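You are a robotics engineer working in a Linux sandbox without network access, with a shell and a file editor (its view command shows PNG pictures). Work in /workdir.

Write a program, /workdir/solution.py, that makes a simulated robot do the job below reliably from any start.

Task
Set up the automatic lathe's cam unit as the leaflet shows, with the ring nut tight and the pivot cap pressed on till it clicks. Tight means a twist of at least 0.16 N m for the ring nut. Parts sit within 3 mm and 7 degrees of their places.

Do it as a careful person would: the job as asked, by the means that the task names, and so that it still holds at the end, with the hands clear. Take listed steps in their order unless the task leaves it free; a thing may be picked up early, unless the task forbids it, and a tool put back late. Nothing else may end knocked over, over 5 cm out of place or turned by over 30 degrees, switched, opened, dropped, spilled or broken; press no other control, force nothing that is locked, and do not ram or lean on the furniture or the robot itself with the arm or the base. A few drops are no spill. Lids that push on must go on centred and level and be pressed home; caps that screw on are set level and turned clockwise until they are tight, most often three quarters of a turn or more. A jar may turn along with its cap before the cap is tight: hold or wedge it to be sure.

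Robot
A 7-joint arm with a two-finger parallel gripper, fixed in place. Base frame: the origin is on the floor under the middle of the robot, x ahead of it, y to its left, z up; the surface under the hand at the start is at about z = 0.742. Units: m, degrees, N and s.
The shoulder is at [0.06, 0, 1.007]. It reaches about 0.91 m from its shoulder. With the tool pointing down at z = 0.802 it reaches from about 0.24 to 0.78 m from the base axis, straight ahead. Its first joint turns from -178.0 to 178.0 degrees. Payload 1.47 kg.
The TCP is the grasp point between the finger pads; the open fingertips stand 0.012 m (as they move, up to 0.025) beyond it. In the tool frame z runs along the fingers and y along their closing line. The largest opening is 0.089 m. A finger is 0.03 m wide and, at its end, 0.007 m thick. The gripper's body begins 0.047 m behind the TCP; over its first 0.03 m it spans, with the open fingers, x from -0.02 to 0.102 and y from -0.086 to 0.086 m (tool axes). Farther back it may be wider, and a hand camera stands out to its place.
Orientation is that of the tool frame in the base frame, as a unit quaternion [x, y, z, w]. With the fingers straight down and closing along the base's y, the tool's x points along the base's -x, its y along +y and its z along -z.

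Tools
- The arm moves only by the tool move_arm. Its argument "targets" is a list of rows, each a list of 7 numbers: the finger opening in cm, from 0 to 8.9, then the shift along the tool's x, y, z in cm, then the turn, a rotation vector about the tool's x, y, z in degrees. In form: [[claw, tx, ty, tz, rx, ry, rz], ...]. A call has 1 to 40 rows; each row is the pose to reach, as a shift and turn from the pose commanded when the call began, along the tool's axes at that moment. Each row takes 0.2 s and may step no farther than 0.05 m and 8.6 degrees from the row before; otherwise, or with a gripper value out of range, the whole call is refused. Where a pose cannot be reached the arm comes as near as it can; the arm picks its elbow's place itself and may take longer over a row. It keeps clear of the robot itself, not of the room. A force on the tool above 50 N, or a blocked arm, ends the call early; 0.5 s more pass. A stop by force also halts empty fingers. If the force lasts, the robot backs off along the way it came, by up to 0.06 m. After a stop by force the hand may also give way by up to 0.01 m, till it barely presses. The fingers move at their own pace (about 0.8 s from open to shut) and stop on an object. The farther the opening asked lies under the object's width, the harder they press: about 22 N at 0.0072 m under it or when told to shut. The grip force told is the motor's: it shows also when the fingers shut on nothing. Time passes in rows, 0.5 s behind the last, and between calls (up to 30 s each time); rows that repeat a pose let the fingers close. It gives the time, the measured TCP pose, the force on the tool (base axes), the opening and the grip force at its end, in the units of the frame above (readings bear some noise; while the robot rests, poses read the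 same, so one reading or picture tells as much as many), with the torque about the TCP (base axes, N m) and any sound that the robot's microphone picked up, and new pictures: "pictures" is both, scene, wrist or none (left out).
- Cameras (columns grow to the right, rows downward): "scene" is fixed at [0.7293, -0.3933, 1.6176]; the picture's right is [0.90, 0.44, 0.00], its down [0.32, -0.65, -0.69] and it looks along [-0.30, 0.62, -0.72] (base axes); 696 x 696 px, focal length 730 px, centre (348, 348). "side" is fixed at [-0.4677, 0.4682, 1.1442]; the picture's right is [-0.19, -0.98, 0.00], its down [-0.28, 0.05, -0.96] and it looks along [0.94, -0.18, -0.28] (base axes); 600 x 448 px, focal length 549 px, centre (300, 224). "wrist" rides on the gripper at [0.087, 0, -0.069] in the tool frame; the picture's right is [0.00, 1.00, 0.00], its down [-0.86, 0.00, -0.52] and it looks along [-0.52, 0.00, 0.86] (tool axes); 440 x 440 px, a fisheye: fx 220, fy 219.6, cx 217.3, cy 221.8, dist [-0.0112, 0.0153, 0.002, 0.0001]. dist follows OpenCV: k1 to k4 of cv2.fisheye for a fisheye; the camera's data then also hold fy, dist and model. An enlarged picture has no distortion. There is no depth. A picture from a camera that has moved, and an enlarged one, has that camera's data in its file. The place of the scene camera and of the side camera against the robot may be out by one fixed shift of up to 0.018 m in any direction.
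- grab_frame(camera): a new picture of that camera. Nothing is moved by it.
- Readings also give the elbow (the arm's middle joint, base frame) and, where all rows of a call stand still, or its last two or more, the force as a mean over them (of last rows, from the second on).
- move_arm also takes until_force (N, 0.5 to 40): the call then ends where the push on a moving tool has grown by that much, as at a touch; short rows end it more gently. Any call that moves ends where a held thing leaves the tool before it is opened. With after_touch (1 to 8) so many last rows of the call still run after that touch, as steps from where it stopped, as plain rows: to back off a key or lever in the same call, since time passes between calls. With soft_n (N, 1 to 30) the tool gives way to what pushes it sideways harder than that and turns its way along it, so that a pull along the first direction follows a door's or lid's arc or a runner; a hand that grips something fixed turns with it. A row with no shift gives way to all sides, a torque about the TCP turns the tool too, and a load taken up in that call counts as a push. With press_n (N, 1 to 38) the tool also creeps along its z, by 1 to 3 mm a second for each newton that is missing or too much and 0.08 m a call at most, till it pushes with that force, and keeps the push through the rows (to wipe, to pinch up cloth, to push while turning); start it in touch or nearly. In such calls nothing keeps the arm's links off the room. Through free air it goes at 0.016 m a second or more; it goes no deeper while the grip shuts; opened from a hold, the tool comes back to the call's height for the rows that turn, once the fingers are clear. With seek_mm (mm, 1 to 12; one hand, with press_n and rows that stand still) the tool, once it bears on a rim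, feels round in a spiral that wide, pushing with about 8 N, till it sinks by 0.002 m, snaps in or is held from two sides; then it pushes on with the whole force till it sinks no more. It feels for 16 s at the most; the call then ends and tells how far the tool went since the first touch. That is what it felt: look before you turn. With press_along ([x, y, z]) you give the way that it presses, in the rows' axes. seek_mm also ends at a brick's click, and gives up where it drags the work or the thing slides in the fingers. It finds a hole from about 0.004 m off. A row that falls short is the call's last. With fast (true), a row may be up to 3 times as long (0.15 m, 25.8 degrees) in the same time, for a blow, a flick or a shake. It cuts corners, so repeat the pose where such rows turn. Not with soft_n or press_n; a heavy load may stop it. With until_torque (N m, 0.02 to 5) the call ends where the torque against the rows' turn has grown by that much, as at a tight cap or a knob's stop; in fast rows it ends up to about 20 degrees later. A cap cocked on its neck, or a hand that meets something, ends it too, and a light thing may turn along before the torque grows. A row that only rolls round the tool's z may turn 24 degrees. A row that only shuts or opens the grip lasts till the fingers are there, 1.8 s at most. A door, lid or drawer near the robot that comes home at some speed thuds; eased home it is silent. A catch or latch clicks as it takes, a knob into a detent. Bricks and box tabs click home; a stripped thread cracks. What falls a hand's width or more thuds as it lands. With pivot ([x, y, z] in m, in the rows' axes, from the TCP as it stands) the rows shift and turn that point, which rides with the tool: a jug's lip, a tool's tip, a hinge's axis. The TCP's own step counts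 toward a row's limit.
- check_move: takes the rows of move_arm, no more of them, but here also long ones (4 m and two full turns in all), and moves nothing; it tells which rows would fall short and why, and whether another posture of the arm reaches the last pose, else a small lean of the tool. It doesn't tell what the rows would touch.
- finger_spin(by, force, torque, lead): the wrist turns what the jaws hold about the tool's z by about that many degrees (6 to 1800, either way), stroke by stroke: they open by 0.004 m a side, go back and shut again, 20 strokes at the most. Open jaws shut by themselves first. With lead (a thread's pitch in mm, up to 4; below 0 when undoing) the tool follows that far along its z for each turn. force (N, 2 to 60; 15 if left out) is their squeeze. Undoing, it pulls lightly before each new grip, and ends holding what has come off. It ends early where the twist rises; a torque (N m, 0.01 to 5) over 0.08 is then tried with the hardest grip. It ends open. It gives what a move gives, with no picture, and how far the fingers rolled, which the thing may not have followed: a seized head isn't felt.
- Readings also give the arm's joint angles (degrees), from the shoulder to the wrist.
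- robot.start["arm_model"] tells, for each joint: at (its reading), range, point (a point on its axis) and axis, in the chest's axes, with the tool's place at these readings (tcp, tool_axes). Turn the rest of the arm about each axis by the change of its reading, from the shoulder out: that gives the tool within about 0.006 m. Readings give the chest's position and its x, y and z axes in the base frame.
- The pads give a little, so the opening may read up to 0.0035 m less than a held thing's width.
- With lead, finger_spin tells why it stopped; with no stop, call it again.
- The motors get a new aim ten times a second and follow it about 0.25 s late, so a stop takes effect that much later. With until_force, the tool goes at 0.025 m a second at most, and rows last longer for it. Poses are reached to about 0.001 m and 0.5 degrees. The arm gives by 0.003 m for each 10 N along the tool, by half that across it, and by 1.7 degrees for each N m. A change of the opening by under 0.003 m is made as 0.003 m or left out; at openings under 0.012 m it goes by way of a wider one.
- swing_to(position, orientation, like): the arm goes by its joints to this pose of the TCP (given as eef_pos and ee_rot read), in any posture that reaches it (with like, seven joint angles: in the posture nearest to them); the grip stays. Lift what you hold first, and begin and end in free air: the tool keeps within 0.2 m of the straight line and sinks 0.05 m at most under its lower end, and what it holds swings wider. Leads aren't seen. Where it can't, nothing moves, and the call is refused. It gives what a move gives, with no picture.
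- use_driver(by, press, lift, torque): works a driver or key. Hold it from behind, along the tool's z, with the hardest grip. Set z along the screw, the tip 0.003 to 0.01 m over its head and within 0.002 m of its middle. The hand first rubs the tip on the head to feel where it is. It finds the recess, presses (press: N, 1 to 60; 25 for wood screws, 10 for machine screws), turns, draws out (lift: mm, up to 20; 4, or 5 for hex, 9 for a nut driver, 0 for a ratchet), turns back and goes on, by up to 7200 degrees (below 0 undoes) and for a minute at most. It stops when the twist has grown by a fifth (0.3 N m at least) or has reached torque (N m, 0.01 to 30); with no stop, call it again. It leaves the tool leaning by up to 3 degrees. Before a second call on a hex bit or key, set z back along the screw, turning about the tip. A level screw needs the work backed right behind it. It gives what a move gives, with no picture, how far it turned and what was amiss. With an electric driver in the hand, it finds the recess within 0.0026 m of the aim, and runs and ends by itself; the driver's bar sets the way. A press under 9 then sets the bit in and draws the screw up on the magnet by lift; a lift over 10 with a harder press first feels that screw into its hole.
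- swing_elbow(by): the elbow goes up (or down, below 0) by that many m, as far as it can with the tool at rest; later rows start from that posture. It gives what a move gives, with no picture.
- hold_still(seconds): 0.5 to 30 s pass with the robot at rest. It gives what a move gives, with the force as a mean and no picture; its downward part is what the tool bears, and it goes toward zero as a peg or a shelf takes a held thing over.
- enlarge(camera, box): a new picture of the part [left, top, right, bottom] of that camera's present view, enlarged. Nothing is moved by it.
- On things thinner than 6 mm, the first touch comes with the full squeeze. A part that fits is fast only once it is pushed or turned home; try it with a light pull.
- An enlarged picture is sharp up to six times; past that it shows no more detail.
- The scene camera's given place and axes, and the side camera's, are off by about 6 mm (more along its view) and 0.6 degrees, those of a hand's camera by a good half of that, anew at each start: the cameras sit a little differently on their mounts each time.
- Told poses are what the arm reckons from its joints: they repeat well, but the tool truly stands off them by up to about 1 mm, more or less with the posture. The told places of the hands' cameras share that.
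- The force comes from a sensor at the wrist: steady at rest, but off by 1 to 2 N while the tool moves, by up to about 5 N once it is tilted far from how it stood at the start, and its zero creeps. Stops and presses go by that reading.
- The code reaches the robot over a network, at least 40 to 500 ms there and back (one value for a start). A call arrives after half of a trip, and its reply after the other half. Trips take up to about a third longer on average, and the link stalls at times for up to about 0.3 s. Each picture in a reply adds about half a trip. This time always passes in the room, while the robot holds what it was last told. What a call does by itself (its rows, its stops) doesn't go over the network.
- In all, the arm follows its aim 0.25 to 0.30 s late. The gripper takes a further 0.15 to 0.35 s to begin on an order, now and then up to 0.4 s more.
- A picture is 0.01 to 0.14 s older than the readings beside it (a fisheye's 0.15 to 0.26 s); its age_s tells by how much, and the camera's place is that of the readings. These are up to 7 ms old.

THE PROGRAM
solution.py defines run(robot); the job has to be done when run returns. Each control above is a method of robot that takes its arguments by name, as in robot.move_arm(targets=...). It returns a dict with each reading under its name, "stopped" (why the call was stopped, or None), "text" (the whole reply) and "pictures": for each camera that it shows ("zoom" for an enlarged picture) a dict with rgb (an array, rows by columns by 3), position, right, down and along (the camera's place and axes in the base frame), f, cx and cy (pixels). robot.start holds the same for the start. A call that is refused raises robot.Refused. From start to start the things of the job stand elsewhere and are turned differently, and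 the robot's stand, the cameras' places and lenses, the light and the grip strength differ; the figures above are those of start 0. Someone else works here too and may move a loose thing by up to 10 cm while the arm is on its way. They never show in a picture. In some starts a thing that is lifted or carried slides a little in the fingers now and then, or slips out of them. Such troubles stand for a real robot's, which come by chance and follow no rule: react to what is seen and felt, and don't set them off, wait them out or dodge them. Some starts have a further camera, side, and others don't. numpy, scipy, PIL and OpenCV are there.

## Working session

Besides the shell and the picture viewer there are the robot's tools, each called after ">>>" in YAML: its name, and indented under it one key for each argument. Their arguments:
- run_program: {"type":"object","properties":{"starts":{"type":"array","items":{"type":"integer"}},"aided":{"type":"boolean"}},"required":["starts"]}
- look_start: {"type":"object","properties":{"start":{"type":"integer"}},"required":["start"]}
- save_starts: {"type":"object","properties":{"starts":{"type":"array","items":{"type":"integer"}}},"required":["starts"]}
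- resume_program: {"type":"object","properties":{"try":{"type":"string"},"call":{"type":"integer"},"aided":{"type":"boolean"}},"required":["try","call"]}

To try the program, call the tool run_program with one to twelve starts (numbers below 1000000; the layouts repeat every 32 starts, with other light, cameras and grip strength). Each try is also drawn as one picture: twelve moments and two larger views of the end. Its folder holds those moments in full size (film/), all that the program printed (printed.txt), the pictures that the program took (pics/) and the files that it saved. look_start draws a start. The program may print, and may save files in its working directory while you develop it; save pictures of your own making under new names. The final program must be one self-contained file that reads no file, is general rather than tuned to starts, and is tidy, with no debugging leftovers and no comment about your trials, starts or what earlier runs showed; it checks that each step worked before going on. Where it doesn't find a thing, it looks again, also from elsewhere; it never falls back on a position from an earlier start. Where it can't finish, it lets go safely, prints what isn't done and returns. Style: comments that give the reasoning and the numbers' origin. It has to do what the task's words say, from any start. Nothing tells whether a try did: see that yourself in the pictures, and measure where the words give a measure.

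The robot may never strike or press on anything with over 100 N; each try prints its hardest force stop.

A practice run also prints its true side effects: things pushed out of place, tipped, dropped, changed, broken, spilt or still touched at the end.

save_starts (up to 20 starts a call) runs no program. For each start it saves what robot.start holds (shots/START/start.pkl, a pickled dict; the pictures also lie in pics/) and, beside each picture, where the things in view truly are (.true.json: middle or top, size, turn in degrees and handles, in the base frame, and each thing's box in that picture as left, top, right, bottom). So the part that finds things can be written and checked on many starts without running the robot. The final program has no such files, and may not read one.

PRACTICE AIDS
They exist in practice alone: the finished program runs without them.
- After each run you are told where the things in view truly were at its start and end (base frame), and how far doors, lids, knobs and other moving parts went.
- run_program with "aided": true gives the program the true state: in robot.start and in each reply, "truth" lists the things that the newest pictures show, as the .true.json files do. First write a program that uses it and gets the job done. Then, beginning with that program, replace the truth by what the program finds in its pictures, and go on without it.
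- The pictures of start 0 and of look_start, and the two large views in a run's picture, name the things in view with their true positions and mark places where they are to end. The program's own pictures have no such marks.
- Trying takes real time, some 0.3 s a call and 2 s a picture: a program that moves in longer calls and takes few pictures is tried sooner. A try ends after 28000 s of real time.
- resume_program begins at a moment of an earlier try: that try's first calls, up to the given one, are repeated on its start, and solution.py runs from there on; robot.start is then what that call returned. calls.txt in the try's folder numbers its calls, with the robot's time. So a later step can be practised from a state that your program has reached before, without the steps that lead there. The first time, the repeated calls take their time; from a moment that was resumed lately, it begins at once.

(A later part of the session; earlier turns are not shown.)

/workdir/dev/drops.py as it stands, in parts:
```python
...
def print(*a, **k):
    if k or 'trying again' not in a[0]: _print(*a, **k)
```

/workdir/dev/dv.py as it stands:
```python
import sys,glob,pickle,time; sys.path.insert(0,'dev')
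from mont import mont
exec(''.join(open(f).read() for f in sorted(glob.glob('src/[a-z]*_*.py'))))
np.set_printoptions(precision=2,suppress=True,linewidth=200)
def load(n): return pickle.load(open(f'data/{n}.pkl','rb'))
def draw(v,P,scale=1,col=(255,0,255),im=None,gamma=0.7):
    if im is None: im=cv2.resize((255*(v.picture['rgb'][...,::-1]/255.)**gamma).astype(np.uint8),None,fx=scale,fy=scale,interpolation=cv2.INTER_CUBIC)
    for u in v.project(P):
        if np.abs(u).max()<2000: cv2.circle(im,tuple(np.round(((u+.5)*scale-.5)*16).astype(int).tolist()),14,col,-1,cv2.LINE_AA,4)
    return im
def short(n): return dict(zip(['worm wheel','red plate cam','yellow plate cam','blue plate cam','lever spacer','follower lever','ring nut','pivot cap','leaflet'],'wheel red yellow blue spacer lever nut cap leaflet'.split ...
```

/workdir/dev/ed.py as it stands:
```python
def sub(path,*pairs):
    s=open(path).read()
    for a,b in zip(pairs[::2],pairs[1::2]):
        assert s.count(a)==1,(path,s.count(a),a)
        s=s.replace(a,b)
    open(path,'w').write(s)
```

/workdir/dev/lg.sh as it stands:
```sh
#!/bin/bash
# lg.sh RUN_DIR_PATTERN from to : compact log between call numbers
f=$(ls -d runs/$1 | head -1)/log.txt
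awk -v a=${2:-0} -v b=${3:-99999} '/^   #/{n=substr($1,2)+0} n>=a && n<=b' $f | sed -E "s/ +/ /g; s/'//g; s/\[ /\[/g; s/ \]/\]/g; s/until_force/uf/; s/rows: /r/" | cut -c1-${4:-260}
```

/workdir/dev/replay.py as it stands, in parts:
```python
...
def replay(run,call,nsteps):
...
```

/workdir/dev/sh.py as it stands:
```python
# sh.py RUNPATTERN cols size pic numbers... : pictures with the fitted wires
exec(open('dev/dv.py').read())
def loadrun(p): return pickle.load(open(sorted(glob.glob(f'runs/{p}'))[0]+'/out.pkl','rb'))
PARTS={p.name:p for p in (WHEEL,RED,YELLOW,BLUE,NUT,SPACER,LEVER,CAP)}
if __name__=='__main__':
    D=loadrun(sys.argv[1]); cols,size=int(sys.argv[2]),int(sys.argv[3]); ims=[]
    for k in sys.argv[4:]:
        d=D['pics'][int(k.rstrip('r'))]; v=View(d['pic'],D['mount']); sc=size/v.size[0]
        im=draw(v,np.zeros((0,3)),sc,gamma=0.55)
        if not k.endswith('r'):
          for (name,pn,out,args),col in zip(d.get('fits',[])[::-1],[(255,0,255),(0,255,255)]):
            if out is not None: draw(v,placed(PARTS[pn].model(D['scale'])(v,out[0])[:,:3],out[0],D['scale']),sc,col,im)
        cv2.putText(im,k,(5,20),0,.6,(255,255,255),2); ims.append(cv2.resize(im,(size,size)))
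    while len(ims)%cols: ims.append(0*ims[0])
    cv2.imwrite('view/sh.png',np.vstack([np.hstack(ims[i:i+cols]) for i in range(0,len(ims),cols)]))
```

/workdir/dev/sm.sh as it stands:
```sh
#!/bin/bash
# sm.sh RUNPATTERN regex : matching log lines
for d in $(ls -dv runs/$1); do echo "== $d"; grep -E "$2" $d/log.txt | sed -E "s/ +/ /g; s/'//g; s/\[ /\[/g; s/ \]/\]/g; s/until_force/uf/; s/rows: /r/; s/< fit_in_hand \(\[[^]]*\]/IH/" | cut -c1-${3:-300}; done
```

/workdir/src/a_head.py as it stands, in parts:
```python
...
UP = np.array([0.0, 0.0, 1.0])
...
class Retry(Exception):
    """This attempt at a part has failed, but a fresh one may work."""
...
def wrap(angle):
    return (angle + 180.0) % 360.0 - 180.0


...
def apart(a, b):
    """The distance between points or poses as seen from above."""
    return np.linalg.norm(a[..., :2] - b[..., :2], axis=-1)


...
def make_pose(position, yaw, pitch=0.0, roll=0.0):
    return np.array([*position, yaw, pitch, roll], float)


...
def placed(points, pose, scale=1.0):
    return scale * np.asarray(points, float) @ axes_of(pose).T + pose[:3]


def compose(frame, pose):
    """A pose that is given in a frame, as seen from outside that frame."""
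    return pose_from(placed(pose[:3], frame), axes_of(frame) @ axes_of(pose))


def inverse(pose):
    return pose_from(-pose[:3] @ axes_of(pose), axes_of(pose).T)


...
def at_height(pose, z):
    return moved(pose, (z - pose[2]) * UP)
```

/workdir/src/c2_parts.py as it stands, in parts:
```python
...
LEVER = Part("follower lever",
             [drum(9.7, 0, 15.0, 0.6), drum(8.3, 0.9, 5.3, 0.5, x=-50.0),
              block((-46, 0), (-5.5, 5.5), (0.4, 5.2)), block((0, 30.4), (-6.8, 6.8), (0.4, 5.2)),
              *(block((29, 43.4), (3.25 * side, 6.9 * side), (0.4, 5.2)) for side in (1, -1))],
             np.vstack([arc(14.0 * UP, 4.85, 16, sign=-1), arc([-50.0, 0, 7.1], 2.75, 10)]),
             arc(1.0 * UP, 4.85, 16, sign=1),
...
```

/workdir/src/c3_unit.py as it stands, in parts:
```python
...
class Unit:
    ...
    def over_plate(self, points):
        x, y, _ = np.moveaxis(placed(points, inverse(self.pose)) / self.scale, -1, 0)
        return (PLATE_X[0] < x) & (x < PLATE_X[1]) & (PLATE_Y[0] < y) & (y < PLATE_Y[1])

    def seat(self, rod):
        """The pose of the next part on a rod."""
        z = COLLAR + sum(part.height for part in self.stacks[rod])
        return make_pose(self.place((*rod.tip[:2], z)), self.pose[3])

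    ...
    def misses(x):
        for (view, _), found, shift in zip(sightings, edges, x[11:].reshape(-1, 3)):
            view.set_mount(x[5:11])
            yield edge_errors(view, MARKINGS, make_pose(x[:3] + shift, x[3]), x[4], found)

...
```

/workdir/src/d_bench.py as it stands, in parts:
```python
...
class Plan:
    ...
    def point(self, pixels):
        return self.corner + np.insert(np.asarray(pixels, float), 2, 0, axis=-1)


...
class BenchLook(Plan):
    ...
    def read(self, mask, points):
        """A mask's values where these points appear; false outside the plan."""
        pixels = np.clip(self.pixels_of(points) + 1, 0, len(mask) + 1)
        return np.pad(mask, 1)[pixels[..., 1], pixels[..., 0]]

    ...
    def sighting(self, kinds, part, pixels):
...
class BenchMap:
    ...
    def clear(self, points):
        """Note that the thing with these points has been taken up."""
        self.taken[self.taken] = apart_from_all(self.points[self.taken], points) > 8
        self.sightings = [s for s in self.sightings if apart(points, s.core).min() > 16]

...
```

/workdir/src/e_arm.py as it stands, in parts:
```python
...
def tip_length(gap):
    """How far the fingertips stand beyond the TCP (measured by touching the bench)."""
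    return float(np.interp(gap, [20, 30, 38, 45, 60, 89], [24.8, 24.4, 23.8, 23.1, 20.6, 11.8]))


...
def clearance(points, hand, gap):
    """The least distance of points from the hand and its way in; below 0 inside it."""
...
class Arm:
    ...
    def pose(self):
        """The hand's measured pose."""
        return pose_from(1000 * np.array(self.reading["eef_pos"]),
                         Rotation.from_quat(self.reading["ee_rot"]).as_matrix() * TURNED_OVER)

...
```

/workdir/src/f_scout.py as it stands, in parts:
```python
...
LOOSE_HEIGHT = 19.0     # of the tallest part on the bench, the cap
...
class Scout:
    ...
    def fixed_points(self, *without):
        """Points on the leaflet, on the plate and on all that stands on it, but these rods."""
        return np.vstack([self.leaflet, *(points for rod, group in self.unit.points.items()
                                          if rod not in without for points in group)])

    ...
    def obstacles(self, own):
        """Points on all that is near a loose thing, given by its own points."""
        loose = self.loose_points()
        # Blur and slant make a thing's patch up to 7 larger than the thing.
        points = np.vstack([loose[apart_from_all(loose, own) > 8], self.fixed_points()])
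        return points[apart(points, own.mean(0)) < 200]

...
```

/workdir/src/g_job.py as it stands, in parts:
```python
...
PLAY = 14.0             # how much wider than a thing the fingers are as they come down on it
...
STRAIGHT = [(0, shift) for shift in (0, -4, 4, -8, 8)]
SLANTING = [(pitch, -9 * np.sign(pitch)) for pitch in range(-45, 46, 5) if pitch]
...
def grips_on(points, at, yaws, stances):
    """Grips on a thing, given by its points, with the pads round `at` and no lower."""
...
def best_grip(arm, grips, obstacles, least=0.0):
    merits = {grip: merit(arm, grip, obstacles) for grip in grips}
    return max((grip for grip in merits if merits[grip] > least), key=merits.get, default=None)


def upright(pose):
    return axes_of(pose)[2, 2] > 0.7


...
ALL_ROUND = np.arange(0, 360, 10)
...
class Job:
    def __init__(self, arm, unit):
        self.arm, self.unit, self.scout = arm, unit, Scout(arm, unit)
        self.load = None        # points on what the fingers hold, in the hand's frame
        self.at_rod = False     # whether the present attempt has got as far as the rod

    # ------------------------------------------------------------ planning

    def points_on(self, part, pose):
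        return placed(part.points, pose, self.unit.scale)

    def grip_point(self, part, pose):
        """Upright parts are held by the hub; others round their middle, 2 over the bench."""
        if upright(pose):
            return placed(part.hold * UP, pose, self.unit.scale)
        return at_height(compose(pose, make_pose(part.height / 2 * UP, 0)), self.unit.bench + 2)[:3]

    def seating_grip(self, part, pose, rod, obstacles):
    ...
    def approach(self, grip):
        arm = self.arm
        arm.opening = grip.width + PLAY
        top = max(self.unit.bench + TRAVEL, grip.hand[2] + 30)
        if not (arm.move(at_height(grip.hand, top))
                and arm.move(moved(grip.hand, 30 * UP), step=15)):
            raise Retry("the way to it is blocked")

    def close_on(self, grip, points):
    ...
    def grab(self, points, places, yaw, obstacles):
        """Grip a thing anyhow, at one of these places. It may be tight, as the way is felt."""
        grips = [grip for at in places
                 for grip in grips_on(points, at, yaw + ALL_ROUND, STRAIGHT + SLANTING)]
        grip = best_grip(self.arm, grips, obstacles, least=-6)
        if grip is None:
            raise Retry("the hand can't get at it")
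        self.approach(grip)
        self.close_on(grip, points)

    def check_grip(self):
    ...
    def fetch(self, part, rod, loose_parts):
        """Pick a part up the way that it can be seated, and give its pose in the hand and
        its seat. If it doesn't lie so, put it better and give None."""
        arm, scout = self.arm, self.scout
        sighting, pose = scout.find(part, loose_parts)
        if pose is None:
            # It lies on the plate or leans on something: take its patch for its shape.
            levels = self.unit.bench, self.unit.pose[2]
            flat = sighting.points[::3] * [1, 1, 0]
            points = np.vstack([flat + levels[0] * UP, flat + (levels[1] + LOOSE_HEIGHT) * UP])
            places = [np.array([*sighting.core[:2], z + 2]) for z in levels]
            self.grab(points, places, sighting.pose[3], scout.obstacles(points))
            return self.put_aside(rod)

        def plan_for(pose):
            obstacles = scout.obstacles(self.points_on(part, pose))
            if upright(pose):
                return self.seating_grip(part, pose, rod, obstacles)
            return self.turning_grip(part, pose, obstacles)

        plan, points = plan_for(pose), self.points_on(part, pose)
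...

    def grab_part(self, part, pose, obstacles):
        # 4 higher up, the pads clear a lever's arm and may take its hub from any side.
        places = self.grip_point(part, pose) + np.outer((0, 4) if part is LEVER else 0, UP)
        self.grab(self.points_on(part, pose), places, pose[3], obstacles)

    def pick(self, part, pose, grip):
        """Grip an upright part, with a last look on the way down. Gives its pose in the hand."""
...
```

View /workdir/view/sh.png

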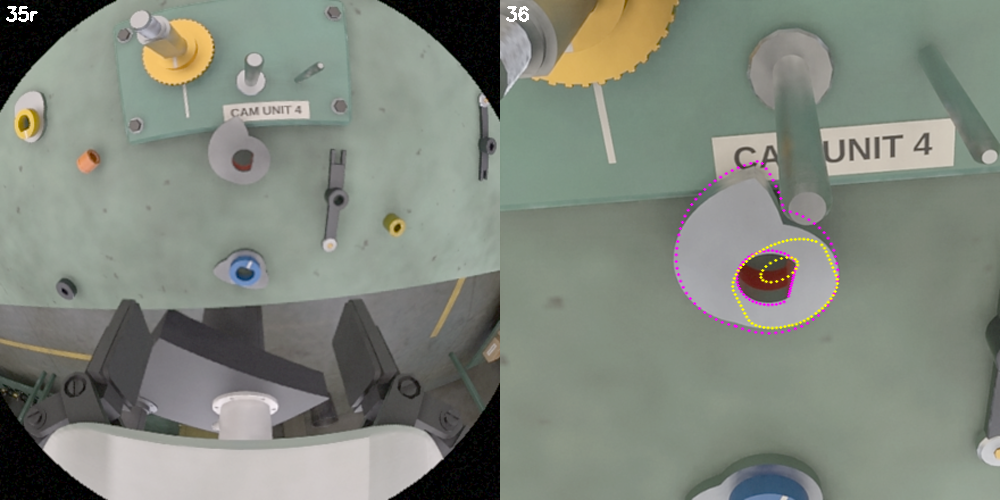

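```bash
cd /workdir && dev/lg.sh 022_start10 1240 1251 230 | grep -v 'err' ; echo; dev/lg.sh 022_start10 1500 1556 230 | grep -E 'look|examine|find|approach|uf|r2' | head -40
```

```text
 #1240 t2101.6 move_ {r16} [386.7 216.3 886.5] F [-0.5 0.3 -0.3] T [-0.05 -0.08 -0.06] gap 88.8/0 q3,7 1,-0 
 #1241 t2102.7 hold_ {} [386.5 216.5 886.4] F [-0.62 -0.19 -0.12] T [0.03 -0.1 -0.05] gap 88.8/0 q3,7 1,-0 
< look pivot cap[-105. -72.], ?[165. -68.], follower lever[58. -90.], ?[-29. -93.] pic322
 #1243 t2104.5 move_ {r4} [467.3 266.9 885.8] F [-0.8 -0.2 -0.2] T [0.04 -0.13 -0.04] gap 88.8/0 q3,7 2,-0 
 #1244 t2105.6 hold_ {} [467. 266.8 886.3] F [-0.87 -0.18 -0.17] T [0.04 -0.16 -0.04] gap 88.8/0 q3,7 2,-0 
< examine ([432.02 233.47 741.07 332.48 -0.02 -89.95] 0.86 follower lever)
< find (follower lever[58. -90.] [432.02 233.47 741.07 332.48 -0.02 -89.95])
> approach G([427.6 236.7 761.5 362.5 0. 0.],29.8)
 #1246 t2108.7 move_ {r4} [427.6 236. 886.4] F [-0.9 -0.3 -0.3] T [0.04 -0.13 -0.05] gap 43.3/0 q3,7 0,31 
 #1247 t2110.8 move_ {r7} [427.4 236.3 791.4] F [-1.1 -0.4 0.] T [0.02 -0.16 -0.04] gap 43.3/0 q3,7 1,31 
 #1248 t2113.3 move_ {uf: 5, r10} [427.5 236.6 770.6] F [-1.1 -0.4 0.6] T [0.02 -0.12 -0.04] gap 43.3/0 q3,7 1,31 {stopped: stopped in row 9: FORCE}
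 #1249 t2114.1 move_ {r1} [427.6 236.5 772.9] F [-0.8 0. -0.3] T [0. -0.12 -0.05] gap 43.3/0 q3,7 1,31 
 #1250 t2115.8 move_ {r2} [427.8 236.9 773.6] F [-0.96 0.26 0.74] T [0.08 -0.14 -0.04] gap 18.1/1 q3,7 1,31 
! attempt Retry(it is not in the fingers) #1250
 #1251 t2117.2 move_ {r2} [427.9 236.7 772.7] F [-1.15 0.01 1.] T [0. -0.14 -0.04] gap 25.6/0 q3,7 1,31 

< look pivot cap[-105. -71.], ?[52. -55.], ?[-30. -94.] pic371
< examine ([462.67 276.07 747.93 317.82 -9.99 180.] 0.32 follower lever)
< find (?[52. -55.] None)
> approach G([432.3 269.2 774.2 378.5 -45. 0.],58.2)
 #1509 t2551.6 move_ {uf: 5, r10} [432.5 269.7 792.3] F [0.2 -1.5 1.7] T [0.06 0.21 0.09] gap 72.0/1 q3,7 14,153 {stopped: stopped in row 6: FORCE}
 #1511 t2554.1 move_ {r2} [432. 269.8 795.5] F [-0.02 -0.56 2.02] T [0.12 0.17 0.13] gap 46.3/0 q3,7 14,153 
 #1512 t2555.3 move_ {r2} [432.5 269.7 795.6] F [0.53 -1.51 2.01] T [0.08 0.21 0.08] gap 54.0/0 q3,7 14,152 
< look blue cam[31. -206.], pivot cap[93. 179.], ?[51. -52.], ?[-29. -91.], ?[111. 177.] pic373
 #1518 t2568.1 move_ {r20} [380.8 238.5 946.3] F [-0.9 -0.1 -0.3] T [0.01 -0.11 -0.06] gap 88.8/0 q3,7 -26,-61 
< look blue cam[32. -207.], pivot cap[-105. -73.], ?[62. -51.], ?[-25. -91.] pic374
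< look pivot cap[-105. -72.], yellow cam[-175. -12.], ?[52. -56.], ?[-29. -95.] pic375
< examine ([452.36 258. 747.93 331.05 -10. 180.] 0.36 follower lever)
< find (?[52. -56.] None)
> approach G([431. 269.2 774.2 378.2 -45. 0.],58.4)
 #1531 t2587.1 move_ {uf: 5, r10} [430.6 269.6 791.3] F [0.2 -1. 1.4] T [0.07 0.21 0.12] gap 72.0/0 q3,7 18,152 {stopped: stopped in row 7: FORCE}
 #1533 t2589.6 move_ {r2} [430.8 269.5 794.4] F [0.68 -0.81 1.1] T [0.06 0.22 0.1] gap 46.1/0 q3,7 18,151 
 #1534 t2590.9 move_ {r2} [430.8 269.5 794.3] F [1. -0.77 0.76] T [0.04 0.2 0.08] gap 54.0/0 q3,7 18,151 
< look blue cam[32. -205.], pivot cap[93. 179.], ?[52. -51.], ?[-30. -90.], ?[111. 178.] pic377
 #1540 t2603.8 move_ {r20} [379.4 238.6 946.3] F [-1.1 -0.2 -0.4] T [0.02 -0.13 -0.04] gap 88.8/0 q3,7 -25,-61 
< look blue cam[32. -207.], pivot cap[-105. -72.], ?[62. -51.], ?[-25. -91.] pic378
< look pivot cap[-105. -72.], ?[62. -53.], ?[-26. -93.] pic379
< examine ([362.18 311.85 731.12 50.22 -0. 0.01] 0.20 follower lever)
< find (?[-26. -93.] None)
> approach G([375.5 306. 774.6 38.7 -15. 0.],47.8)
 #1551 t2617.9 move_ {r2} [375.7 306. 885.9] F [-0.3 -0.3 0.3] T [0.01 0.01 -0.05] gap 62.0/0 q3,7 12,6 
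 #1553 t2622.4 move_ {uf: 5, r10} [375.9 306.1 774.5] F [-0.3 -0.1 0.1] T [0. -0.01 -0.06] gap 62.0/0 q3,7 7,20 
 #1554 t2624.4 move_ {r2} [375.8 306.4 775.3] F [-0.2 -0.37 1.02] T [0.03 -0.03 -0.06] gap 36.0/0 q3,7 7,20 
 #1555 t2625.9 move_ {r2} [375. 306.1 774.3] F [-0.33 -0.32 1.37] T [0.03 0. -0.05] gap 44.0/0 q3,7 7,20 
```

```bash
cd /workdir && python dev/sh.py 022_start10 2 500 322r 323 371r 372 && echo ok
```

```text
ok
```

View /workdir/view/sh.png

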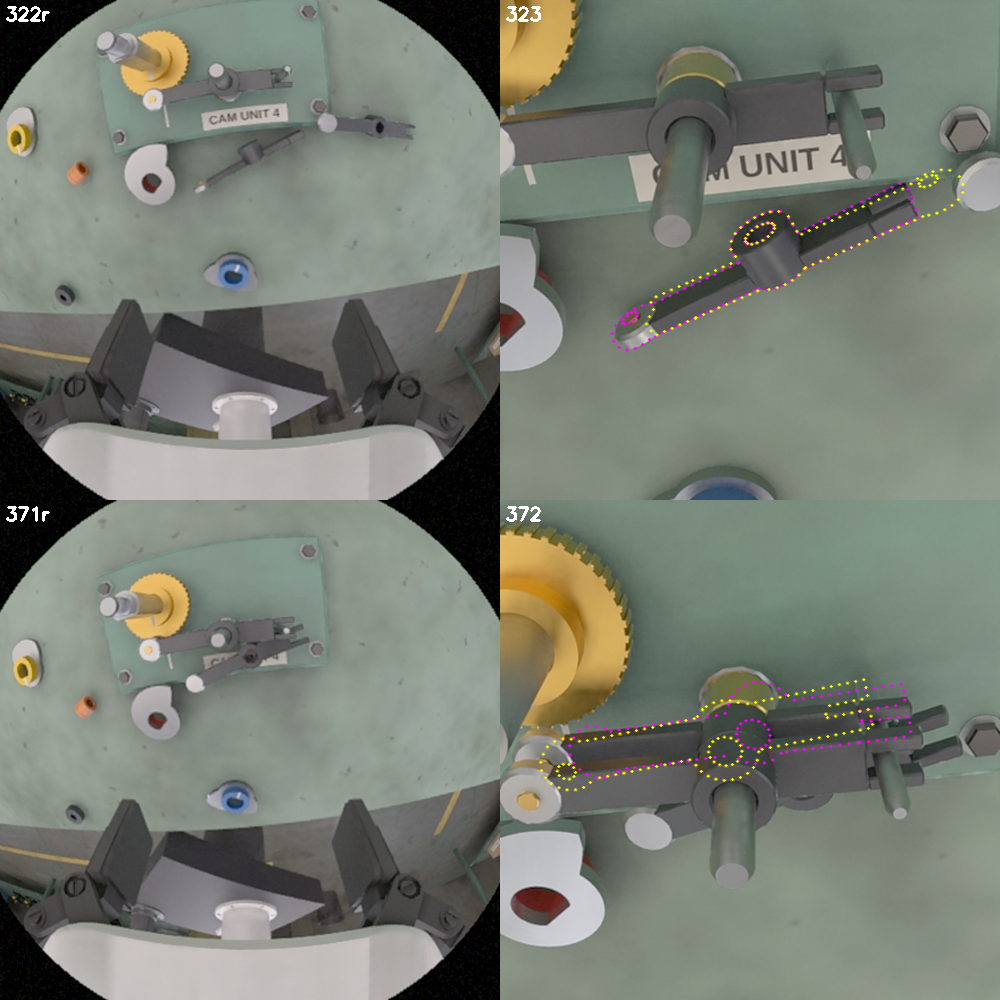

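```bash
cd /workdir && cat dev/ed.py && python - <<'EOF'
exec(open('dev/ed.py').read())
sub('src/g_job.py',
'''        self.at_rod = False     # whether the present attempt has got as far as the rod
''','''        self.at_rod = False     # whether the present attempt has got as far as the rod
        self.misses = []        # the hand's poses at the grabs that have failed
''',
'''    def grip_point(self, part, pose):
        """Upright parts are held by the hub; others round their middle, 2 over the bench."""
        if upright(pose):
            return placed(part.hold * UP, pose, self.unit.scale)
        return at_height(compose(pose, make_pose(part.height / 2 * UP, 0)), self.unit.bench + 2)[:3]
''','''    def grip_point(self, part, pose, offset=(0, 0, 0)):
        """Upright parts are held by the hub; others round their middle, 2 over the bench."""
        if upright(pose):
            return placed(part.hold * UP + offset, pose, self.unit.scale)
        return self.unit.ground_under(placed(part.height / 2 * UP + offset, pose)) + 2 * UP
''',
'''        """Grip a thing anyhow, at one of these places. It may be tight, as the way is felt."""
        grips = [grip for at in places
                 for grip in grips_on(points, at, yaw + ALL_ROUND, STRAIGHT + SLANTING)]
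        grip = best_grip(self.arm, grips, obstacles, least=-6)
        if grip is None:
            raise Retry("the hand can't get at it")
        self.approach(grip)
        self.close_on(grip, points)
''','''        """Grip a thing anyhow, at the first of these places that leaves the hand room. If
        none does, a tight one will do, as the way down is felt."""
        def untried(grip):
            return all(apart(grip.hand, miss) > 12 or abs(wrap(2 * (grip.hand - miss)[3])) > 50
                       for miss in self.misses)

        grips = []
        for at in places:
            here = grips_on(points, at, yaw + ALL_ROUND, STRAIGHT + SLANTING)
            grips += filter(None, [best_grip(self.arm, filter(untried, here), obstacles, -6)])
            if best_grip(self.arm, grips, obstacles):
                break
        if not grips:
            self.misses.clear()
            raise Retry("the hand can't get at it")
        grip = best_grip(self.arm, grips, obstacles, -6)
        self.misses.append(grip.hand)
        self.approach(grip)
        self.close_on(grip, points)
        self.misses.clear()

    def grab_part(self, part, pose, obstacles):
        # 4 higher up, the pads clear a lever's arms and may take its hub from any side.
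        others = [(0, 0, 4), *((x, 0, -1.5) for x in (-20, 20, -40))] if part is LEVER else []
        places = [self.grip_point(part, pose, offset) for offset in (0 * UP, *others)]
        self.grab(self.points_on(part, pose), places, pose[3], obstacles)

    def grab_lump(self, sighting):
        """Grip what lies on the plate or leans on something, taking its patch for its shape."""
        unit, flat = self.unit, sighting.points[::3] * [1, 1, 0]
        points = np.vstack([flat + z * UP for z in (unit.bench, unit.pose[2] + LOOSE_HEIGHT)])
        along = placed([(x, 0, 0) for x in (15, -15, 30, -30, 45, -45)], sighting.pose)
        places = [unit.ground_under(at) + 2 * UP for at in (sighting.core, *along)
                  if apart(flat, at).min() < 4]
        self.grab(points, places, sighting.pose[3], self.scout.obstacles(points))
''',
'''            # It lies on the plate or leans on something: take its patch for its shape.
            levels = self.unit.bench, self.unit.pose[2]
            flat = sighting.points[::3] * [1, 1, 0]
            points = np.vstack([flat + levels[0] * UP, flat + (levels[1] + LOOSE_HEIGHT) * UP])
            places = [np.array([*sighting.core[:2], z + 2]) for z in levels]
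            self.grab(points, places, sighting.pose[3], scout.obstacles(points))
''','''            self.grab_lump(sighting)
''',
'''    def grab_part(self, part, pose, obstacles):
        # 4 higher up, the pads clear a lever's arm and may take its hub from any side.
        places = self.grip_point(part, pose) + np.outer((0, 4) if part is LEVER else 0, UP)
        self.grab(self.points_on(part, pose), places, pose[3], obstacles)

''','')
sub('src/c3_unit.py','''    def seat(self, rod):
''','''    def ground_under(self, point):
        return np.array([*point[:2], self.pose[2] if self.over_plate(point) else self.bench])

    def seat(self, rod):
''')
EOF
cat dev/replay.py; sed -n 1,5p runs/022_start10/calls.txt
```

```text
def sub(path,*pairs):
    s=open(path).read()
    for a,b in zip(pairs[::2],pairs[1::2]):
        assert s.count(a)==1,(path,s.count(a),a)
        s=s.replace(a,b)
    open(path,'w').write(s)
exec(open('dev/sh.py').read().split("if __name__")[0])
def replay(run,call,nsteps):
    D=loadrun(run); u=Unit(D['unit'],D['scale'])
    for p,r in (STEPS[:nsteps] if isinstance(nsteps,int) else [STEPS[k] for k in nsteps]): u.add(p,r)
    arm=object.__new__(Arm); arm.shoulder=np.array([60.,0,1007]); sc=object.__new__(Scout); sc.arm,sc.unit,sc.map,sc.visits=arm,u,BenchMap(u),[]
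    border=[]
    for k,d in enumerate(D['pics']):
        if d['n']>call: break
        if d['cam']=='wrist' and k>=7:
            look=BenchLook(View(d['pic'],D['mount']),u); sc.map.update(look)
            if len(border)<4: border.append(look.paper_border())
    sc.leaflet=leaflet_points(np.vstack(border),u.pose)
    job=object.__new__(Job); job.arm,job.unit,job.scout=arm,u,sc
    return job,D,k-1
def plot(u,sets,c,half=120,k=4):
    im=np.full((2*half*k,2*half*k,3),255,np.uint8); c=placed(c[:3],inverse(u.pose))
    for P,col in sets:
        for q in placed(P,inverse(u.pose)): cv2.circle(im,(int((q[0]-c[0]+half)*k),int((c[1]-q[1]+half)*k)),2,col,-1)
    cv2.imwrite('view/sh.png',im)
1 3.6 s swing_to
2 4.7 s hold_still
3 4.8 s grab_frame
4 6.2 s hold_still
5 6.4 s enlarge
```

```bash
cd /workdir && cat > dev/t5.py <<'EOF'
exec(open('dev/replay.py').read())
import time
def go(call, steps, near, part=None, pose=None):
    job,D,k=replay('022_start10',call,steps); job.misses=[]
    u=job.unit
    def approach(grip):
        print(' grip',placed(grip.hand[:3],inverse(u.pose)).round(), (grip.hand[2]-tip_length(grip.width)-u.bench).round(1), wrap(grip.hand[3]-u.pose[3]).round(),grip.hand[4],round(grip.width,1), round(clearance(job.scout.fixed_points(),grip.hand,grip.width+PLAY),1)); raise Retry('x')
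    job.approach=approach
    s=min(job.scout.map.sightings,key=lambda s:apart(s.pose,placed((*near,0),u.pose)))
    for _ in range(3):
        t=time.time()
        try:
            if part: job.grab_part(part,pose,job.scout.obstacles(job.points_on(part,pose)))
            else: job.grab_lump(s)
        except Retry as e: print('  ',e,round(time.time()-t,1))
go(139,1,(35,-92))
go(1243,[0,5,6],(58,-90),LEVER,np.array([432.02,233.47,741.07,332.48,-0.02,-89.95]))
go(1503,[0,5,6,7],(52,-55))
EOF
python dev/t5.py
```

```text
 grip [ 36. -95.  13.] 6.6 89.0 -30.0 52.0 8.9
   x 0.2
 grip [ 39. -98.  13.] 6.4 119.0 -40.0 48.2 2.1
   x 0.2
 grip [ 31. -99.  12.] 6.3 59.0 -45.0 55.1 2.5
   x 0.2
 grip [ 59. -97.  14.] 5.5 52.0 -45.0 29.8 1.6
   x 0.2
 grip [ 71. -93.  10.] 7.3 82.0 -40.0 67.1 7.9
   x 0.2
 grip [  40. -100.   12.] 3.2 32.0 5.0 16.6 7.7
   x 0.5
 grip [ 39. -70.  27.] 22.2 68.0 -45.0 58.2 -1.1
   x 1.3
 grip [ 30. -83.  13.] 6.1 78.0 -45.0 49.5 -2.0
   x 1.3
 grip [ 28. -68.  30.] 21.2 -142.0 45.0 29.6 -3.6
   x 1.2
```

```bash
cd /workdir && cat src/*.py dev/wrap.py dev/drops.py > solution.py && python -c "import ast;ast.parse(open('solution.py').read())" && dev/sm.sh '022_start[79]' 'SLIP|TURNED|^! ' 130 | grep -v 'not in the fingers' | cut -c1-110; dev/sm.sh '022_start11' 'SLIP|TURNED|^! ' 130 | grep -v -E 'not in the fingers|unseen' | cut -c1-110
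```

```text
== runs/022_start7
SLIP* worm wheel from [93. -119. 90.] to [83. -251. 8.] tilt 0 #60
SLIP* red cam from [-142. -114. 61.] to [-43. -36. 26.] tilt 7 #161
SLIP* yellow cam from [21. -131. 67.] to [6. -57. 23.] tilt 0 #247
SLIP* blue cam from [-108. -109. 60.] to [-42. -16. 30.] tilt 147 #353
TURNED blue cam from [-8. -127. 54.] to [-6. -101. 7.] tilt 180 #405
TURNED blue cam from [-11. -123. 54.] to [-33. -122. 7.] tilt 0 #451
! pick Retry(it is no longer where it was) #494
SLIP* ring nut from [-104. -5. 63.] to [-95. -5. 7.] tilt 180 #529
TURNED ring nut from [-78. -113. 32.] to [-58. -113. 15.] tilt 90 #560
TURNED ring nut from [15. -140. 28.] to [31. -140. 7.] tilt 0 #585
SLIP* lever spacer from [25. -106. 86.] to [24. -135. 10.] tilt 90 #652
TURNED lever spacer from [35. -110. 29.] to [55. -111. 8.] tilt 0 #703
SLIP* follower lever from [6. -154. 58.] to [45. -98. 7.] tilt 0 #762
SLIP* follower lever from [7. -154. 58.] to [6. -213. 7.] tilt 0 #845
SLIP* follower lever from [91. -155. 58.] to [68. -120. 7.] tilt 0 #907
SLIP* pivot cap from [85. -104. 84.] unseen #990
SLIP* pivot cap from [85. -104. 84.] unseen #994
SLIP* pivot cap from [85. -104. 84.] unseen #1001
== runs/022_start9
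SLIP* worm wheel from [-110. -11. 63.] to [-186. 33. 11.] tilt 6 #59
SLIP* red cam from [-145. -144. 60.] to [-66. -50. 19.] tilt 26 #144
SLIP* yellow cam from [-112. 1. 60.] to [0. 5. 58.] tilt 0 #249
SLIP* blue cam from [-114. -1. 60.] to [-94. -18. 8.] tilt 0 #291
SLIP* ring nut from [43. -107. 77.] to [26. -29. 28.] tilt 153 #354
TURNED ring nut from [59. -132. 31.] to [39. -127. 15.] tilt 90 #408
TURNED ring nut from [-102. 57. 28.] to [-86. 63. 8.] tilt 0 #455
SLIP* lever spacer from [151. 74. 59.] to [91. 125. 10.] tilt 90 #522
TURNED lever spacer from [42. -108. 29.] to [64. -106. 9.] tilt 0 #554
SLIP* follower lever from [105. -149. 57.] to [55. -55. 22.] tilt 0 #612
SLIP* follower lever from [66. -146. 57.] to [63. -119. 8.] tilt 170 #700
TURNED follower lever from [181. -132. 54.] to [180. -128. 8.] tilt 0 #731
SLIP* follower lever from [216. 1. 57.] to [173. -48. 8.] tilt 170 #788
TURNED follower lever from [81. -148. 54.] to [75. -149. 8.] tilt 0 #819
SLIP* pivot cap from [19. -101. 79.] to [13. -97. 9.] tilt 90 #877
TURNED pivot cap from [44. -129. 29.] to [22. -131. 9.] tilt 0 #905
== runs/022_start11
SLIP* worm wheel from [7. -110. 67.] to [-49. -112. 9.] tilt 0 #60
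SLIP* red cam from [-106. -43. 65.] to [-80. -36. 17.] tilt 18 #127
SLIP* yellow cam from [-139. -65. 60.] to [-116. -33. 8.] tilt 180 #227
SLIP yellow cam from [-103. -41. 18.] to [-120. -32. 8.] tilt 180 #255
TURNED yellow cam from [-35. -103. 54.] to [-54. -106. 8.] tilt 0 #280
SLIP* blue cam from [-111. -46. 64.] to [27. -112. 8.] tilt 0 #339
SLIP* ring nut from [-101. -23. 62.] to [-109. -15. 16.] tilt 90 #422
TURNED ring nut from [-36. -145. 28.] to [-21. -145. 8.] tilt 0 #473
SLIP* lever spacer from [13. -104. 75.] to [14. -110. 9.] tilt 0 #537
SLIP* follower lever from [168. -153. 57.] to [75. -193. 10.] tilt 90 #600
TURNED follower lever from [122. -128. 34.] to [112. -133. 8.] tilt 0 #630
SLIP* follower lever from [6. -149. 57.] to [34. -108. 8.] tilt 0 #688
SLIP* follower lever from [148. -150. 57.] to [61. -139. 8.] tilt 0 #750
SLIP* pivot cap from [10. -101. 71.] to [1080. 1167. -730.] tilt 90 #813
! find Failure(the pivot cap is nowhere to be seen) #858
```

>>> run_program:
  starts: [10,36,38,45]
  aided: true

```text
start 10: the program ran to its end; ended at 1079 s after 549 calls; force stops 0; side effects: none; picture: runs/023_start10/film.png
truly, at the start (base frame, m): worm wheel middle [0.231, 0.587, 0.74], turned -51.0 degrees; red plate cam middle [0.356, 0.285, 0.739], turned 125.0 degrees; yellow plate cam middle [0.343, 0.472, 0.739], turned -49.0 degrees; blue plate cam middle [0.322, 0.186, 0.739], turned 103.0 degrees; lever spacer middle [0.458, 0.092, 0.74], turned 91.0 degrees; follower lever middle [0.619, 0.064, 0.739], turned -127.0 degrees; follower lever middle [0.627, 0.263, 0.739], turned 135.0 degrees; follower lever middle [0.43, 0.16, 0.739], turned 38.0 degrees; ring nut middle [0.156, 0.361, 0.739], turned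 -74.0 degrees; pivot cap middle [0.351, 0.37, 0.741], turned 33.0 degrees
truly, at the end (base frame, m): worm wheel middle [0.46, 0.344, 0.759], turned -50.0 degrees; red plate cam middle [0.458, 0.353, 0.775], turned -49.0 degrees; yellow plate cam middle [0.465, 0.348, 0.79], turned -49.0 degrees; blue plate cam middle [0.461, 0.346, 0.806], turned -50.0 degrees; lever spacer middle [0.166, 0.079, 0.056], turned 68.0 degrees; follower lever middle [0.619, 0.064, 0.739], turned -127.0 degrees; follower lever middle [0.627, 0.263, 0.739], turned 135.0 degrees; follower lever middle [0.43, 0.16, 0.739], turned 38.0 degrees; ring nut middle [0.46, 0.344, 0.821], turned 168.0 degrees; pivot cap middle [0.237, 0.351, 0.741], turned 38.0 degrees
FAILURE the lever spacer is nowhere to be seen

start 36: the program ran to its end; ended at 1754 s after 947 calls; force stops 0; side effects: none; picture: runs/023_start36/film.png
truly, at the start (base frame, m): worm wheel middle [0.554, 0.424, 0.744], turned -75.0 degrees; red plate cam middle [0.236, 0.557, 0.744], turned -134.0 degrees; yellow plate cam middle [0.391, 0.54, 0.744], turned 5.0 degrees; blue plate cam middle [0.285, 0.337, 0.744], turned -141.0 degrees; lever spacer middle [0.31, 0.445, 0.744], turned -66.0 degrees; follower lever middle [0.413, 0.193, 0.744], turned 121.0 degrees; follower lever middle [0.562, 0.118, 0.744], turned -95.0 degrees; follower lever middle [0.595, 0.273, 0.744], turned 38.0 degrees; ring nut middle [0.589, 0.356, 0.744], turned -17.0 degrees; pivot cap middle [0.224, 0.385, 0.745], turned -162.0 degrees
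truly, at the end (base frame, m): worm wheel middle [0.455, 0.4, 0.763], turned -47.0 degrees; red plate cam middle [0.453, 0.408, 0.779], turned -47.0 degrees; yellow plate cam middle [0.46, 0.403, 0.794], turned -47.0 degrees; blue plate cam middle [0.456, 0.401, 0.81], turned -47.0 degrees; lever spacer middle [0.467, 0.341, 0.763], turned 85.0 degrees; follower lever middle [0.462, 0.347, 0.779], turned -47.0 degrees; follower lever middle [0.462, 0.347, 0.81], turned -47.0 degrees; follower lever middle [0.462, 0.347, 0.794], turned -48.0 degrees; ring nut middle [0.455, 0.399, 0.825], turned -155.0 degrees; pivot cap middle [0.467, 0.342, 0.827], turned -101.0 degrees; leaflet middle [0.657, 0.611, 0.869], turned -54.0 degrees

start 38: the program ran to its end; ended at 1861 s after 957 calls; force stops 0; side effects: none; picture: runs/023_start38/film.png
truly, at the start (base frame, m): worm wheel middle [0.777, 0.086, 0.74], turned 23.0 degrees; red plate cam middle [0.704, 0.343, 0.74], turned 30.0 degrees; yellow plate cam middle [0.608, 0.45, 0.74], turned -179.0 degrees; blue plate cam middle [0.571, 0.274, 0.74], turned 127.0 degrees; lever spacer middle [0.474, 0.036, 0.74], turned 140.0 degrees; follower lever middle [0.603, -0.11, 0.74], turned -66.0 degrees; follower lever middle [0.522, -0.221, 0.74], turned 148.0 degrees; follower lever middle [0.742, -0.212, 0.74], turned 25.0 degrees; ring nut middle [0.533, 0.093, 0.74], turned 91.0 degrees; pivot cap middle [0.652, -0.195, 0.741], turned 133.0 degrees
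truly, at the end (base frame, m): worm wheel middle [0.702, 0.111, 0.759], turned -90.0 degrees; red plate cam middle [0.707, 0.118, 0.775], turned -90.0 degrees; yellow plate cam middle [0.709, 0.11, 0.79], turned -90.0 degrees; blue plate cam middle [0.704, 0.112, 0.805], turned -90.0 degrees; lever spacer middle [0.673, 0.061, 0.759], turned -135.0 degrees; follower lever middle [0.673, 0.068, 0.775], turned -90.0 degrees; follower lever middle [0.672, 0.068, 0.805], turned -90.0 degrees; follower lever middle [0.672, 0.068, 0.79], turned -90.0 degrees; ring nut middle [0.702, 0.111, 0.82], turned -62.0 degrees; pivot cap middle [0.668, 0.04, 0.812], turned -177.0 degrees
FAILURE the pivot cap is nowhere to be seen

start 45: the program ran to its end; ended at 1985 s after 1130 calls; force stops 0; side effects: cu nut on the floor; picture: runs/023_start45/film.png
truly, at the start (base frame, m): worm wheel middle [0.372, 0.563, 0.746], turned -2.0 degrees; red plate cam middle [0.248, 0.518, 0.745], turned 86.0 degrees; yellow plate cam middle [0.213, 0.407, 0.745], turned 109.0 degrees; blue plate cam middle [0.111, 0.605, 0.745], turned 2.0 degrees; lever spacer middle [0.395, 0.271, 0.746], turned -8.0 degrees; follower lever middle [0.404, 0.329, 0.745], turned -47.0 degrees; follower lever middle [0.496, 0.14, 0.745], turned 131.0 degrees; follower lever middle [0.587, 0.327, 0.745], turned -116.0 degrees; ring nut middle [0.286, 0.707, 0.745], turned 17.0 degrees; pivot cap middle [0.513, 0.197, 0.746], turned 7.0 degrees
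truly, at the end (base frame, m): 
FAILURE the ring nut is nowhere to be seen
```

```bash
cd /workdir && dev/sm.sh '01[89]_*' 'SLIP' 130 | grep -v unseen | cut -c1-110; dev/sm.sh '023*' 'SLIP|TURNED|^! ' 130 | grep -v -E 'not in the fingers' | uniq -w 40 | cut -c1-110
```

```text
== runs/018_start0
== runs/018_start2
== runs/019_start1
SLIP follower lever from [99. -69. 101.] to [124. -86. 8.] tilt 0 #252
== runs/019_start3
SLIP worm wheel from [-11. -120. 38.] to [-6. -115. 9.] tilt 0 #53
SLIP yellow cam from [-124. -30. 32.] to [-150. -40. 8.] tilt 0 #133
SLIP lever spacer from [113. -33. 92.] to [150. -31. 9.] tilt 0 #270
== runs/019_start8
SLIP follower lever from [175. 87. 27.] to [174. 91. 8.] tilt 0 #372
== runs/019_start12
SLIP worm wheel from [-30. -4. 110.] to [-145. -1. 8.] tilt 180 #59
SLIP worm wheel from [-106. 8. 22.] to [-98. 9. 8.] tilt 180 #275
SLIP worm wheel from [165. 71. 32.] to [180. 75. 8.] tilt 180 #321
== runs/019_start13
== runs/019_start14
SLIP yellow cam from [-358. 101. 36.] to [-357. 108. 7.] tilt 0 #160
SLIP blue cam from [-143. -48. 31.] to [-167. -63. 7.] tilt 0 #235
SLIP lever spacer from [-98. 8. 31.] to [-105. 20. 8.] tilt 0 #321
SLIP lever spacer from [-102. 20. 31.] to [-101. 20. 8.] tilt 0 #347
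SLIP follower lever from [366. 81. 33.] to [354. 79. 7.] tilt 0 #458
== runs/023_start10
SLIP* worm wheel from [-158. -92. 64.] to [-111. -56. 9.] tilt 180 #59
TURNED worm wheel from [-114. -122. 54.] to [-128. -128. 9.] tilt 0 #90
SLIP* red cam from [-113. -85. 61.] to [-150. -76. 8.] tilt 0 #150
SLIP* yellow cam from [-115. -77. 61.] to [-96. -66. 8.] tilt 0 #212
SLIP* blue cam from [13. -131. 60.] to [-1. -43. 29.] tilt 154 #276
TURNED blue cam from [-111. 42. 54.] to [-123. 45. 8.] tilt 0 #349
SLIP* ring nut from [-104. -50. 58.] to [-32. -18. 29.] tilt 44 #408
SLIP* lever spacer from [73. -104. 90.] to [11. -396. -675.] tilt 90 #502
! find Failure(the lever spacer is nowhere to be seen) #549
== runs/023_start36
SLIP* worm wheel from [-86. 88. 63.] to [-0. 1. 27.] tilt 0 #59
SLIP* red cam from [-178. -30. 60.] to [-8. 5. 43.] tilt 0 #98
SLIP* yellow cam from [-106. -26. 60.] to [-109. -23. 8.] tilt 180 #149
TURNED yellow cam from [-157. 46. 54.] to [-166. 43. 8.] tilt 0 #179
SLIP* blue cam from [10. -130. 60.] to [15. -51. 23.] tilt 0 #237
SLIP* ring nut from [-74. 85. 57.] to [-0. 171. 8.] tilt 0 #321
SLIP* lever spacer from [10. -103. 75.] to [-77. -133. 10.] tilt 90 #415
SLIP* follower lever from [-9. -149. 58.] to [35. -106. 9.] tilt 174 #504
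TURNED follower lever from [9. -149. 54.] to [7. -154. 8.] tilt 0 #556
SLIP* follower lever from [148. -149. 57.] to [67. -94. 8.] tilt 170 #614
TURNED follower lever from [204. 11. 54.] to [210. 15. 8.] tilt 0 #646
SLIP* follower lever from [177. -138. 58.] to [89. -133. 10.] tilt 90 #704
TURNED follower lever from [161. -128. 34.] to [150. -132. 8.] tilt 0 #814
SLIP* pivot cap from [16. -101. 82.] to [-16. -231. 9.] tilt 90 #871
TURNED pivot cap from [39. -131. 29.] to [60. -133. 9.] tilt 0 #900
== runs/023_start38
SLIP* worm wheel from [-77. -113. 63.] to [-64. -122. 8.] tilt 0 #80
SLIP* red cam from [87. -130. 60.] to [-25. -96. 8.] tilt 180 #164
TURNED red cam from [83. -125. 54.] to [71. -133. 8.] tilt 0 #195
SLIP* yellow cam from [-73. -122. 60.] to [-23. -52. 25.] tilt 7 #272
SLIP* blue cam from [-114. -58. 61.] to [-8. -124. 8.] tilt 180 #357
TURNED blue cam from [-81. -130. 54.] to [-95. -126. 8.] tilt 0 #388
SLIP* ring nut from [10. -110. 57.] to [-86. -101. 8.] tilt 0 #444
SLIP* lever spacer from [55. -104. 90.] to [102. -101. 10.] tilt 90 #514
TURNED lever spacer from [10. -131. 29.] to [29. -127. 8.] tilt 180 #566
SLIP* follower lever from [93. -149. 58.] to [22. -116. 9.] tilt 175 #624
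TURNED follower lever from [131. -149. 54.] to [139. -160. 8.] tilt 0 #677
SLIP* follower lever from [22. -149. 58.] to [40. -94. 8.] tilt 180 #757
TURNED follower lever from [-85. -136. 54.] to [-78. -128. 8.] tilt 0 #789
SLIP* follower lever from [120. -149. 57.] to [73. -115. 8.] tilt 0 #846
SLIP* pivot cap from [169. -35. 65.] to [71. -34. 80.] tilt 90 #909
! find Failure(the pivot cap is nowhere to be seen) #957
== runs/023_start45
SLIP* worm wheel from [-26. -119. 63.] to [-13. -65. 23.] tilt 0 #59
SLIP* red cam from [-115. -12. 60.] to [-100. -17. 7.] tilt 0 #144
SLIP* yellow cam from [-43. -128. 61.] to [-99. -58. 7.] tilt 0 #206
SLIP blue cam from [-118. -32. 31.] to [-145. -37. 7.] tilt 0 #265
TURNED blue cam from [-17. -126. 54.] to [-42. -117. 7.] tilt 0 #326
! find Failure(the ring nut is nowhere to be seen) #579
```

```bash
cd /workdir && dev/lg.sh 023_start45 265 420 210 | grep -E '^[<>!ST]|stopped' | grep -v '< look' | head -70
```

```text
> attempt blue cam None
< examine ([297.1 544.29 737.68 332.16 -0.04 -0.03] 0.95 blue cam)
< find (blue cam[-142. -38.] [297.1 544.29 737.68 332.16 -0.04 -0.03])
> approach G([297.1 544.3 769.1 432.2 0. 0.],30.9)
< pick [0.1 -0.19 -31.44 -99.81 0. 0.]
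< held_now [0.04 -0.34 -31.44 -99.95 0. 0.]
! attempt Retry(it is not in the fingers) #289
< pose_on_rod None
> attempt blue cam None
< examine ([310.75 482.36 752.83 129.64 -0.02 179.95] 0.94 blue cam)
< find (?[-89. -73.] [310.75 482.36 752.83 129.64 -0.02 179.95])
> approach G([306.2 490.5 767.2 129.6 35. 0.],44.6)
> turn_up blue cam [310.75 482.36 752.83 129.64 -0.02 179.95]
TURNED blue cam from [-17. -126. 54.] to [-42. -117. 7.] tilt 0 #326
< attempt False
> attempt blue cam None
< examine ([318.88 417.88 737.68 86.95 0.09 0.02] 0.97 blue cam)
< find (blue cam[-40. -116.] [318.88 417.88 737.68 86.95 0.09 0.02])
> approach G([318.9 417.9 769.1 117. 0. 0.],30.9)
< pick [0.15 0.12 -31.81 -29.89 0. 0.]
< held_now [0.06 -0.33 -31.81 -29.9 0. 0.]
> thread blue cam
 #352 t649.0 move_ {uf: 4, r9} [426.6 475. 835.1] F [-0.5 0.1 0.8] T [-0.04 -0.04 -0.03] gap 30.8/28 q3,7 -26,54 {stopped: stopped in row 9: FORCE}
< thread True
< attempt True
< pose_on_rod [426.24 474.6 803.6 316.72 -0.02 0.]
> do_step ring nut
> attempt ring nut None
< examine ([287.4 706.37 737.67 -1.61 -0.01 -0.] 0.89 ring nut)
< find (ring nut[-260. 73.] [287.4 706.37 737.67 -1.61 -0.01 -0.])
> approach G([288.3 708.6 769.2 68.4 -15. 0.],30.1)
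> set_down
 #373 t689.2 move_ {uf: 4, r11} [364.9 561.6 769.4] F [-0.6 -0.2 0.7] T [0. -0.04 -0.05] gap 29.7/28 q3,7 -12,-6 {stopped: stopped in row 11: FORCE}
< attempt False
> attempt ring nut None
< examine ([363.33 558.82 737.67 -0.63 0.01 -0.02] 0.99 ring nut)
< find (ring nut[-104. 18.] [363.33 558.82 737.67 -0.63 0.01 -0.02])
> approach G([363.3 558.8 766.1 69.4 0. 0.],30.1)
< pick [0.09 0.11 -28.3 -69.95 0. 0.]
< held_now [-0.47 -0.3 -28.3 -70.05 0. 0.]
! attempt Retry(it is not in the fingers) #399
< pose_on_rod None
> attempt ring nut None
```

```bash
cd /workdir && dev/lg.sh 023_start36 704 814 210 | grep -E '^[<>!ST]|stopped' | grep -v -E '< look|attempt f|attempt F' | head -40; echo; dev/lg.sh 022_start7 480 520 210 | grep -E '^[<>!ST]|stopped|fit bet' | grep -v '< look' | head -20
```

```text
< pose_on_rod None
< examine ([425.55 237.83 746.01 12.97 -0.01 -89.98] 0.61 follower lever)
< find (follower lever[90. -134.] None)
> approach G([421. 243.7 763. 14. 0. 0.],15.8)
> set_down
< examine ([352.5 307.83 746.01 26.67 -0.01 -89.99] 0.60 follower lever)
< find (follower lever[-11. -141.] None)
> approach G([353.5 317. 764.2 26.6 -5. 0.],17.0)
> set_down
 #748 t1438.5 move_ {uf: 4, r8} [412.9 248.8 764.1] F [0.6 -0.7 -1.8] T [0.08 0.07 0.] gap 15.2/22 q3,7 -10,21 {stopped: stopped in row 8: FORCE}
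< examine ([411.16 239.93 746.01 13.73 -0.01 -89.99] 0.60 follower lever)
< find (follower lever[78. -144.] None)
> approach G([406.9 245.9 763. 15.2 0. 0.],15.5)
> set_down
< examine ([343.41 315.72 746.01 27.57 -0.01 -90.] 0.59 follower lever)
< find (follower lever[-23. -144.] None)
> approach G([338. 321.3 763. 27.8 0. 0.],16.2)
> set_down
 #788 t1501.6 move_ {uf: 4, r9} [399. 253.4 762.9] F [0.6 -1.1 -1.3] T [0.13 0.08 0.] gap 15.2/22 q3,7 -9,18 {stopped: stopped in row 9: FORCE}
< examine ([402.89 246.9 746.01 14.68 -0.02 -89.99] 0.65 follower lever)
< find (follower lever[68. -145.] [402.89 246.9 746.01 14.68 -0.02 -89.99])
> approach G([397.1 268.8 763. 104.7 0. 0.],19.7)
> turn_up follower lever [402.89 246.9 746.01 14.68 -0.02 -89.99]
TURNED follower lever from [161. -128. 34.] to [150. -132. 8.] tilt 0 #814

< pose_on_rod [458.95 516.27 802.13 320.25 -0.01 0.12]
> do_step ring nut
> attempt ring nut None
< examine ([228.25 587.42 733.95 -5.37 -0.01 0.01] 0.99 ring nut)
< find (ring nut[-223. -94.] [228.25 587.42 733.95 -5.37 -0.01 0.01])
> approach G([228.2 587.4 762.5 74.6 0. 0.],31.3)
 fit between_fingers ([228.46 587.44 733.95 -5.6 -0.01 0.01] 0.00) pic107
 fit between_fingers ([221.74 586.87 733.95 -4.98 -0.01 0.01] 0.00) pic107
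! pick Retry(it is no longer where it was) #494
> attempt ring nut None
< examine ([255. 662.96 733.95 -2.23 -0.01 0.01] 1.00 ring nut)
< find (ring nut[-250. -19.] [255. 662.96 733.95 -2.23 -0.01 0.01])
> approach G([255. 663. 762.5 77.8 0. 0.],31.3)
 fit between_fingers ([255.06 663.34 733.94 -2.6 -0.01 0.01] 0.98) pic112
 fit between_fingers ([255.06 663.34 733.94 -2.6 -0.01 0.01] 0.98) pic112
 fit between_fingers ([254.97 663.83 733.94 -15.47 -0.02 -0.01] 0.91) pic113
 fit between_fingers ([254.96 663.85 733.94 -1.77 -0.01 -0.] 0.92) pic113
< pick [0.79 0.19 -28.56 -79.89 0. 0.]
```

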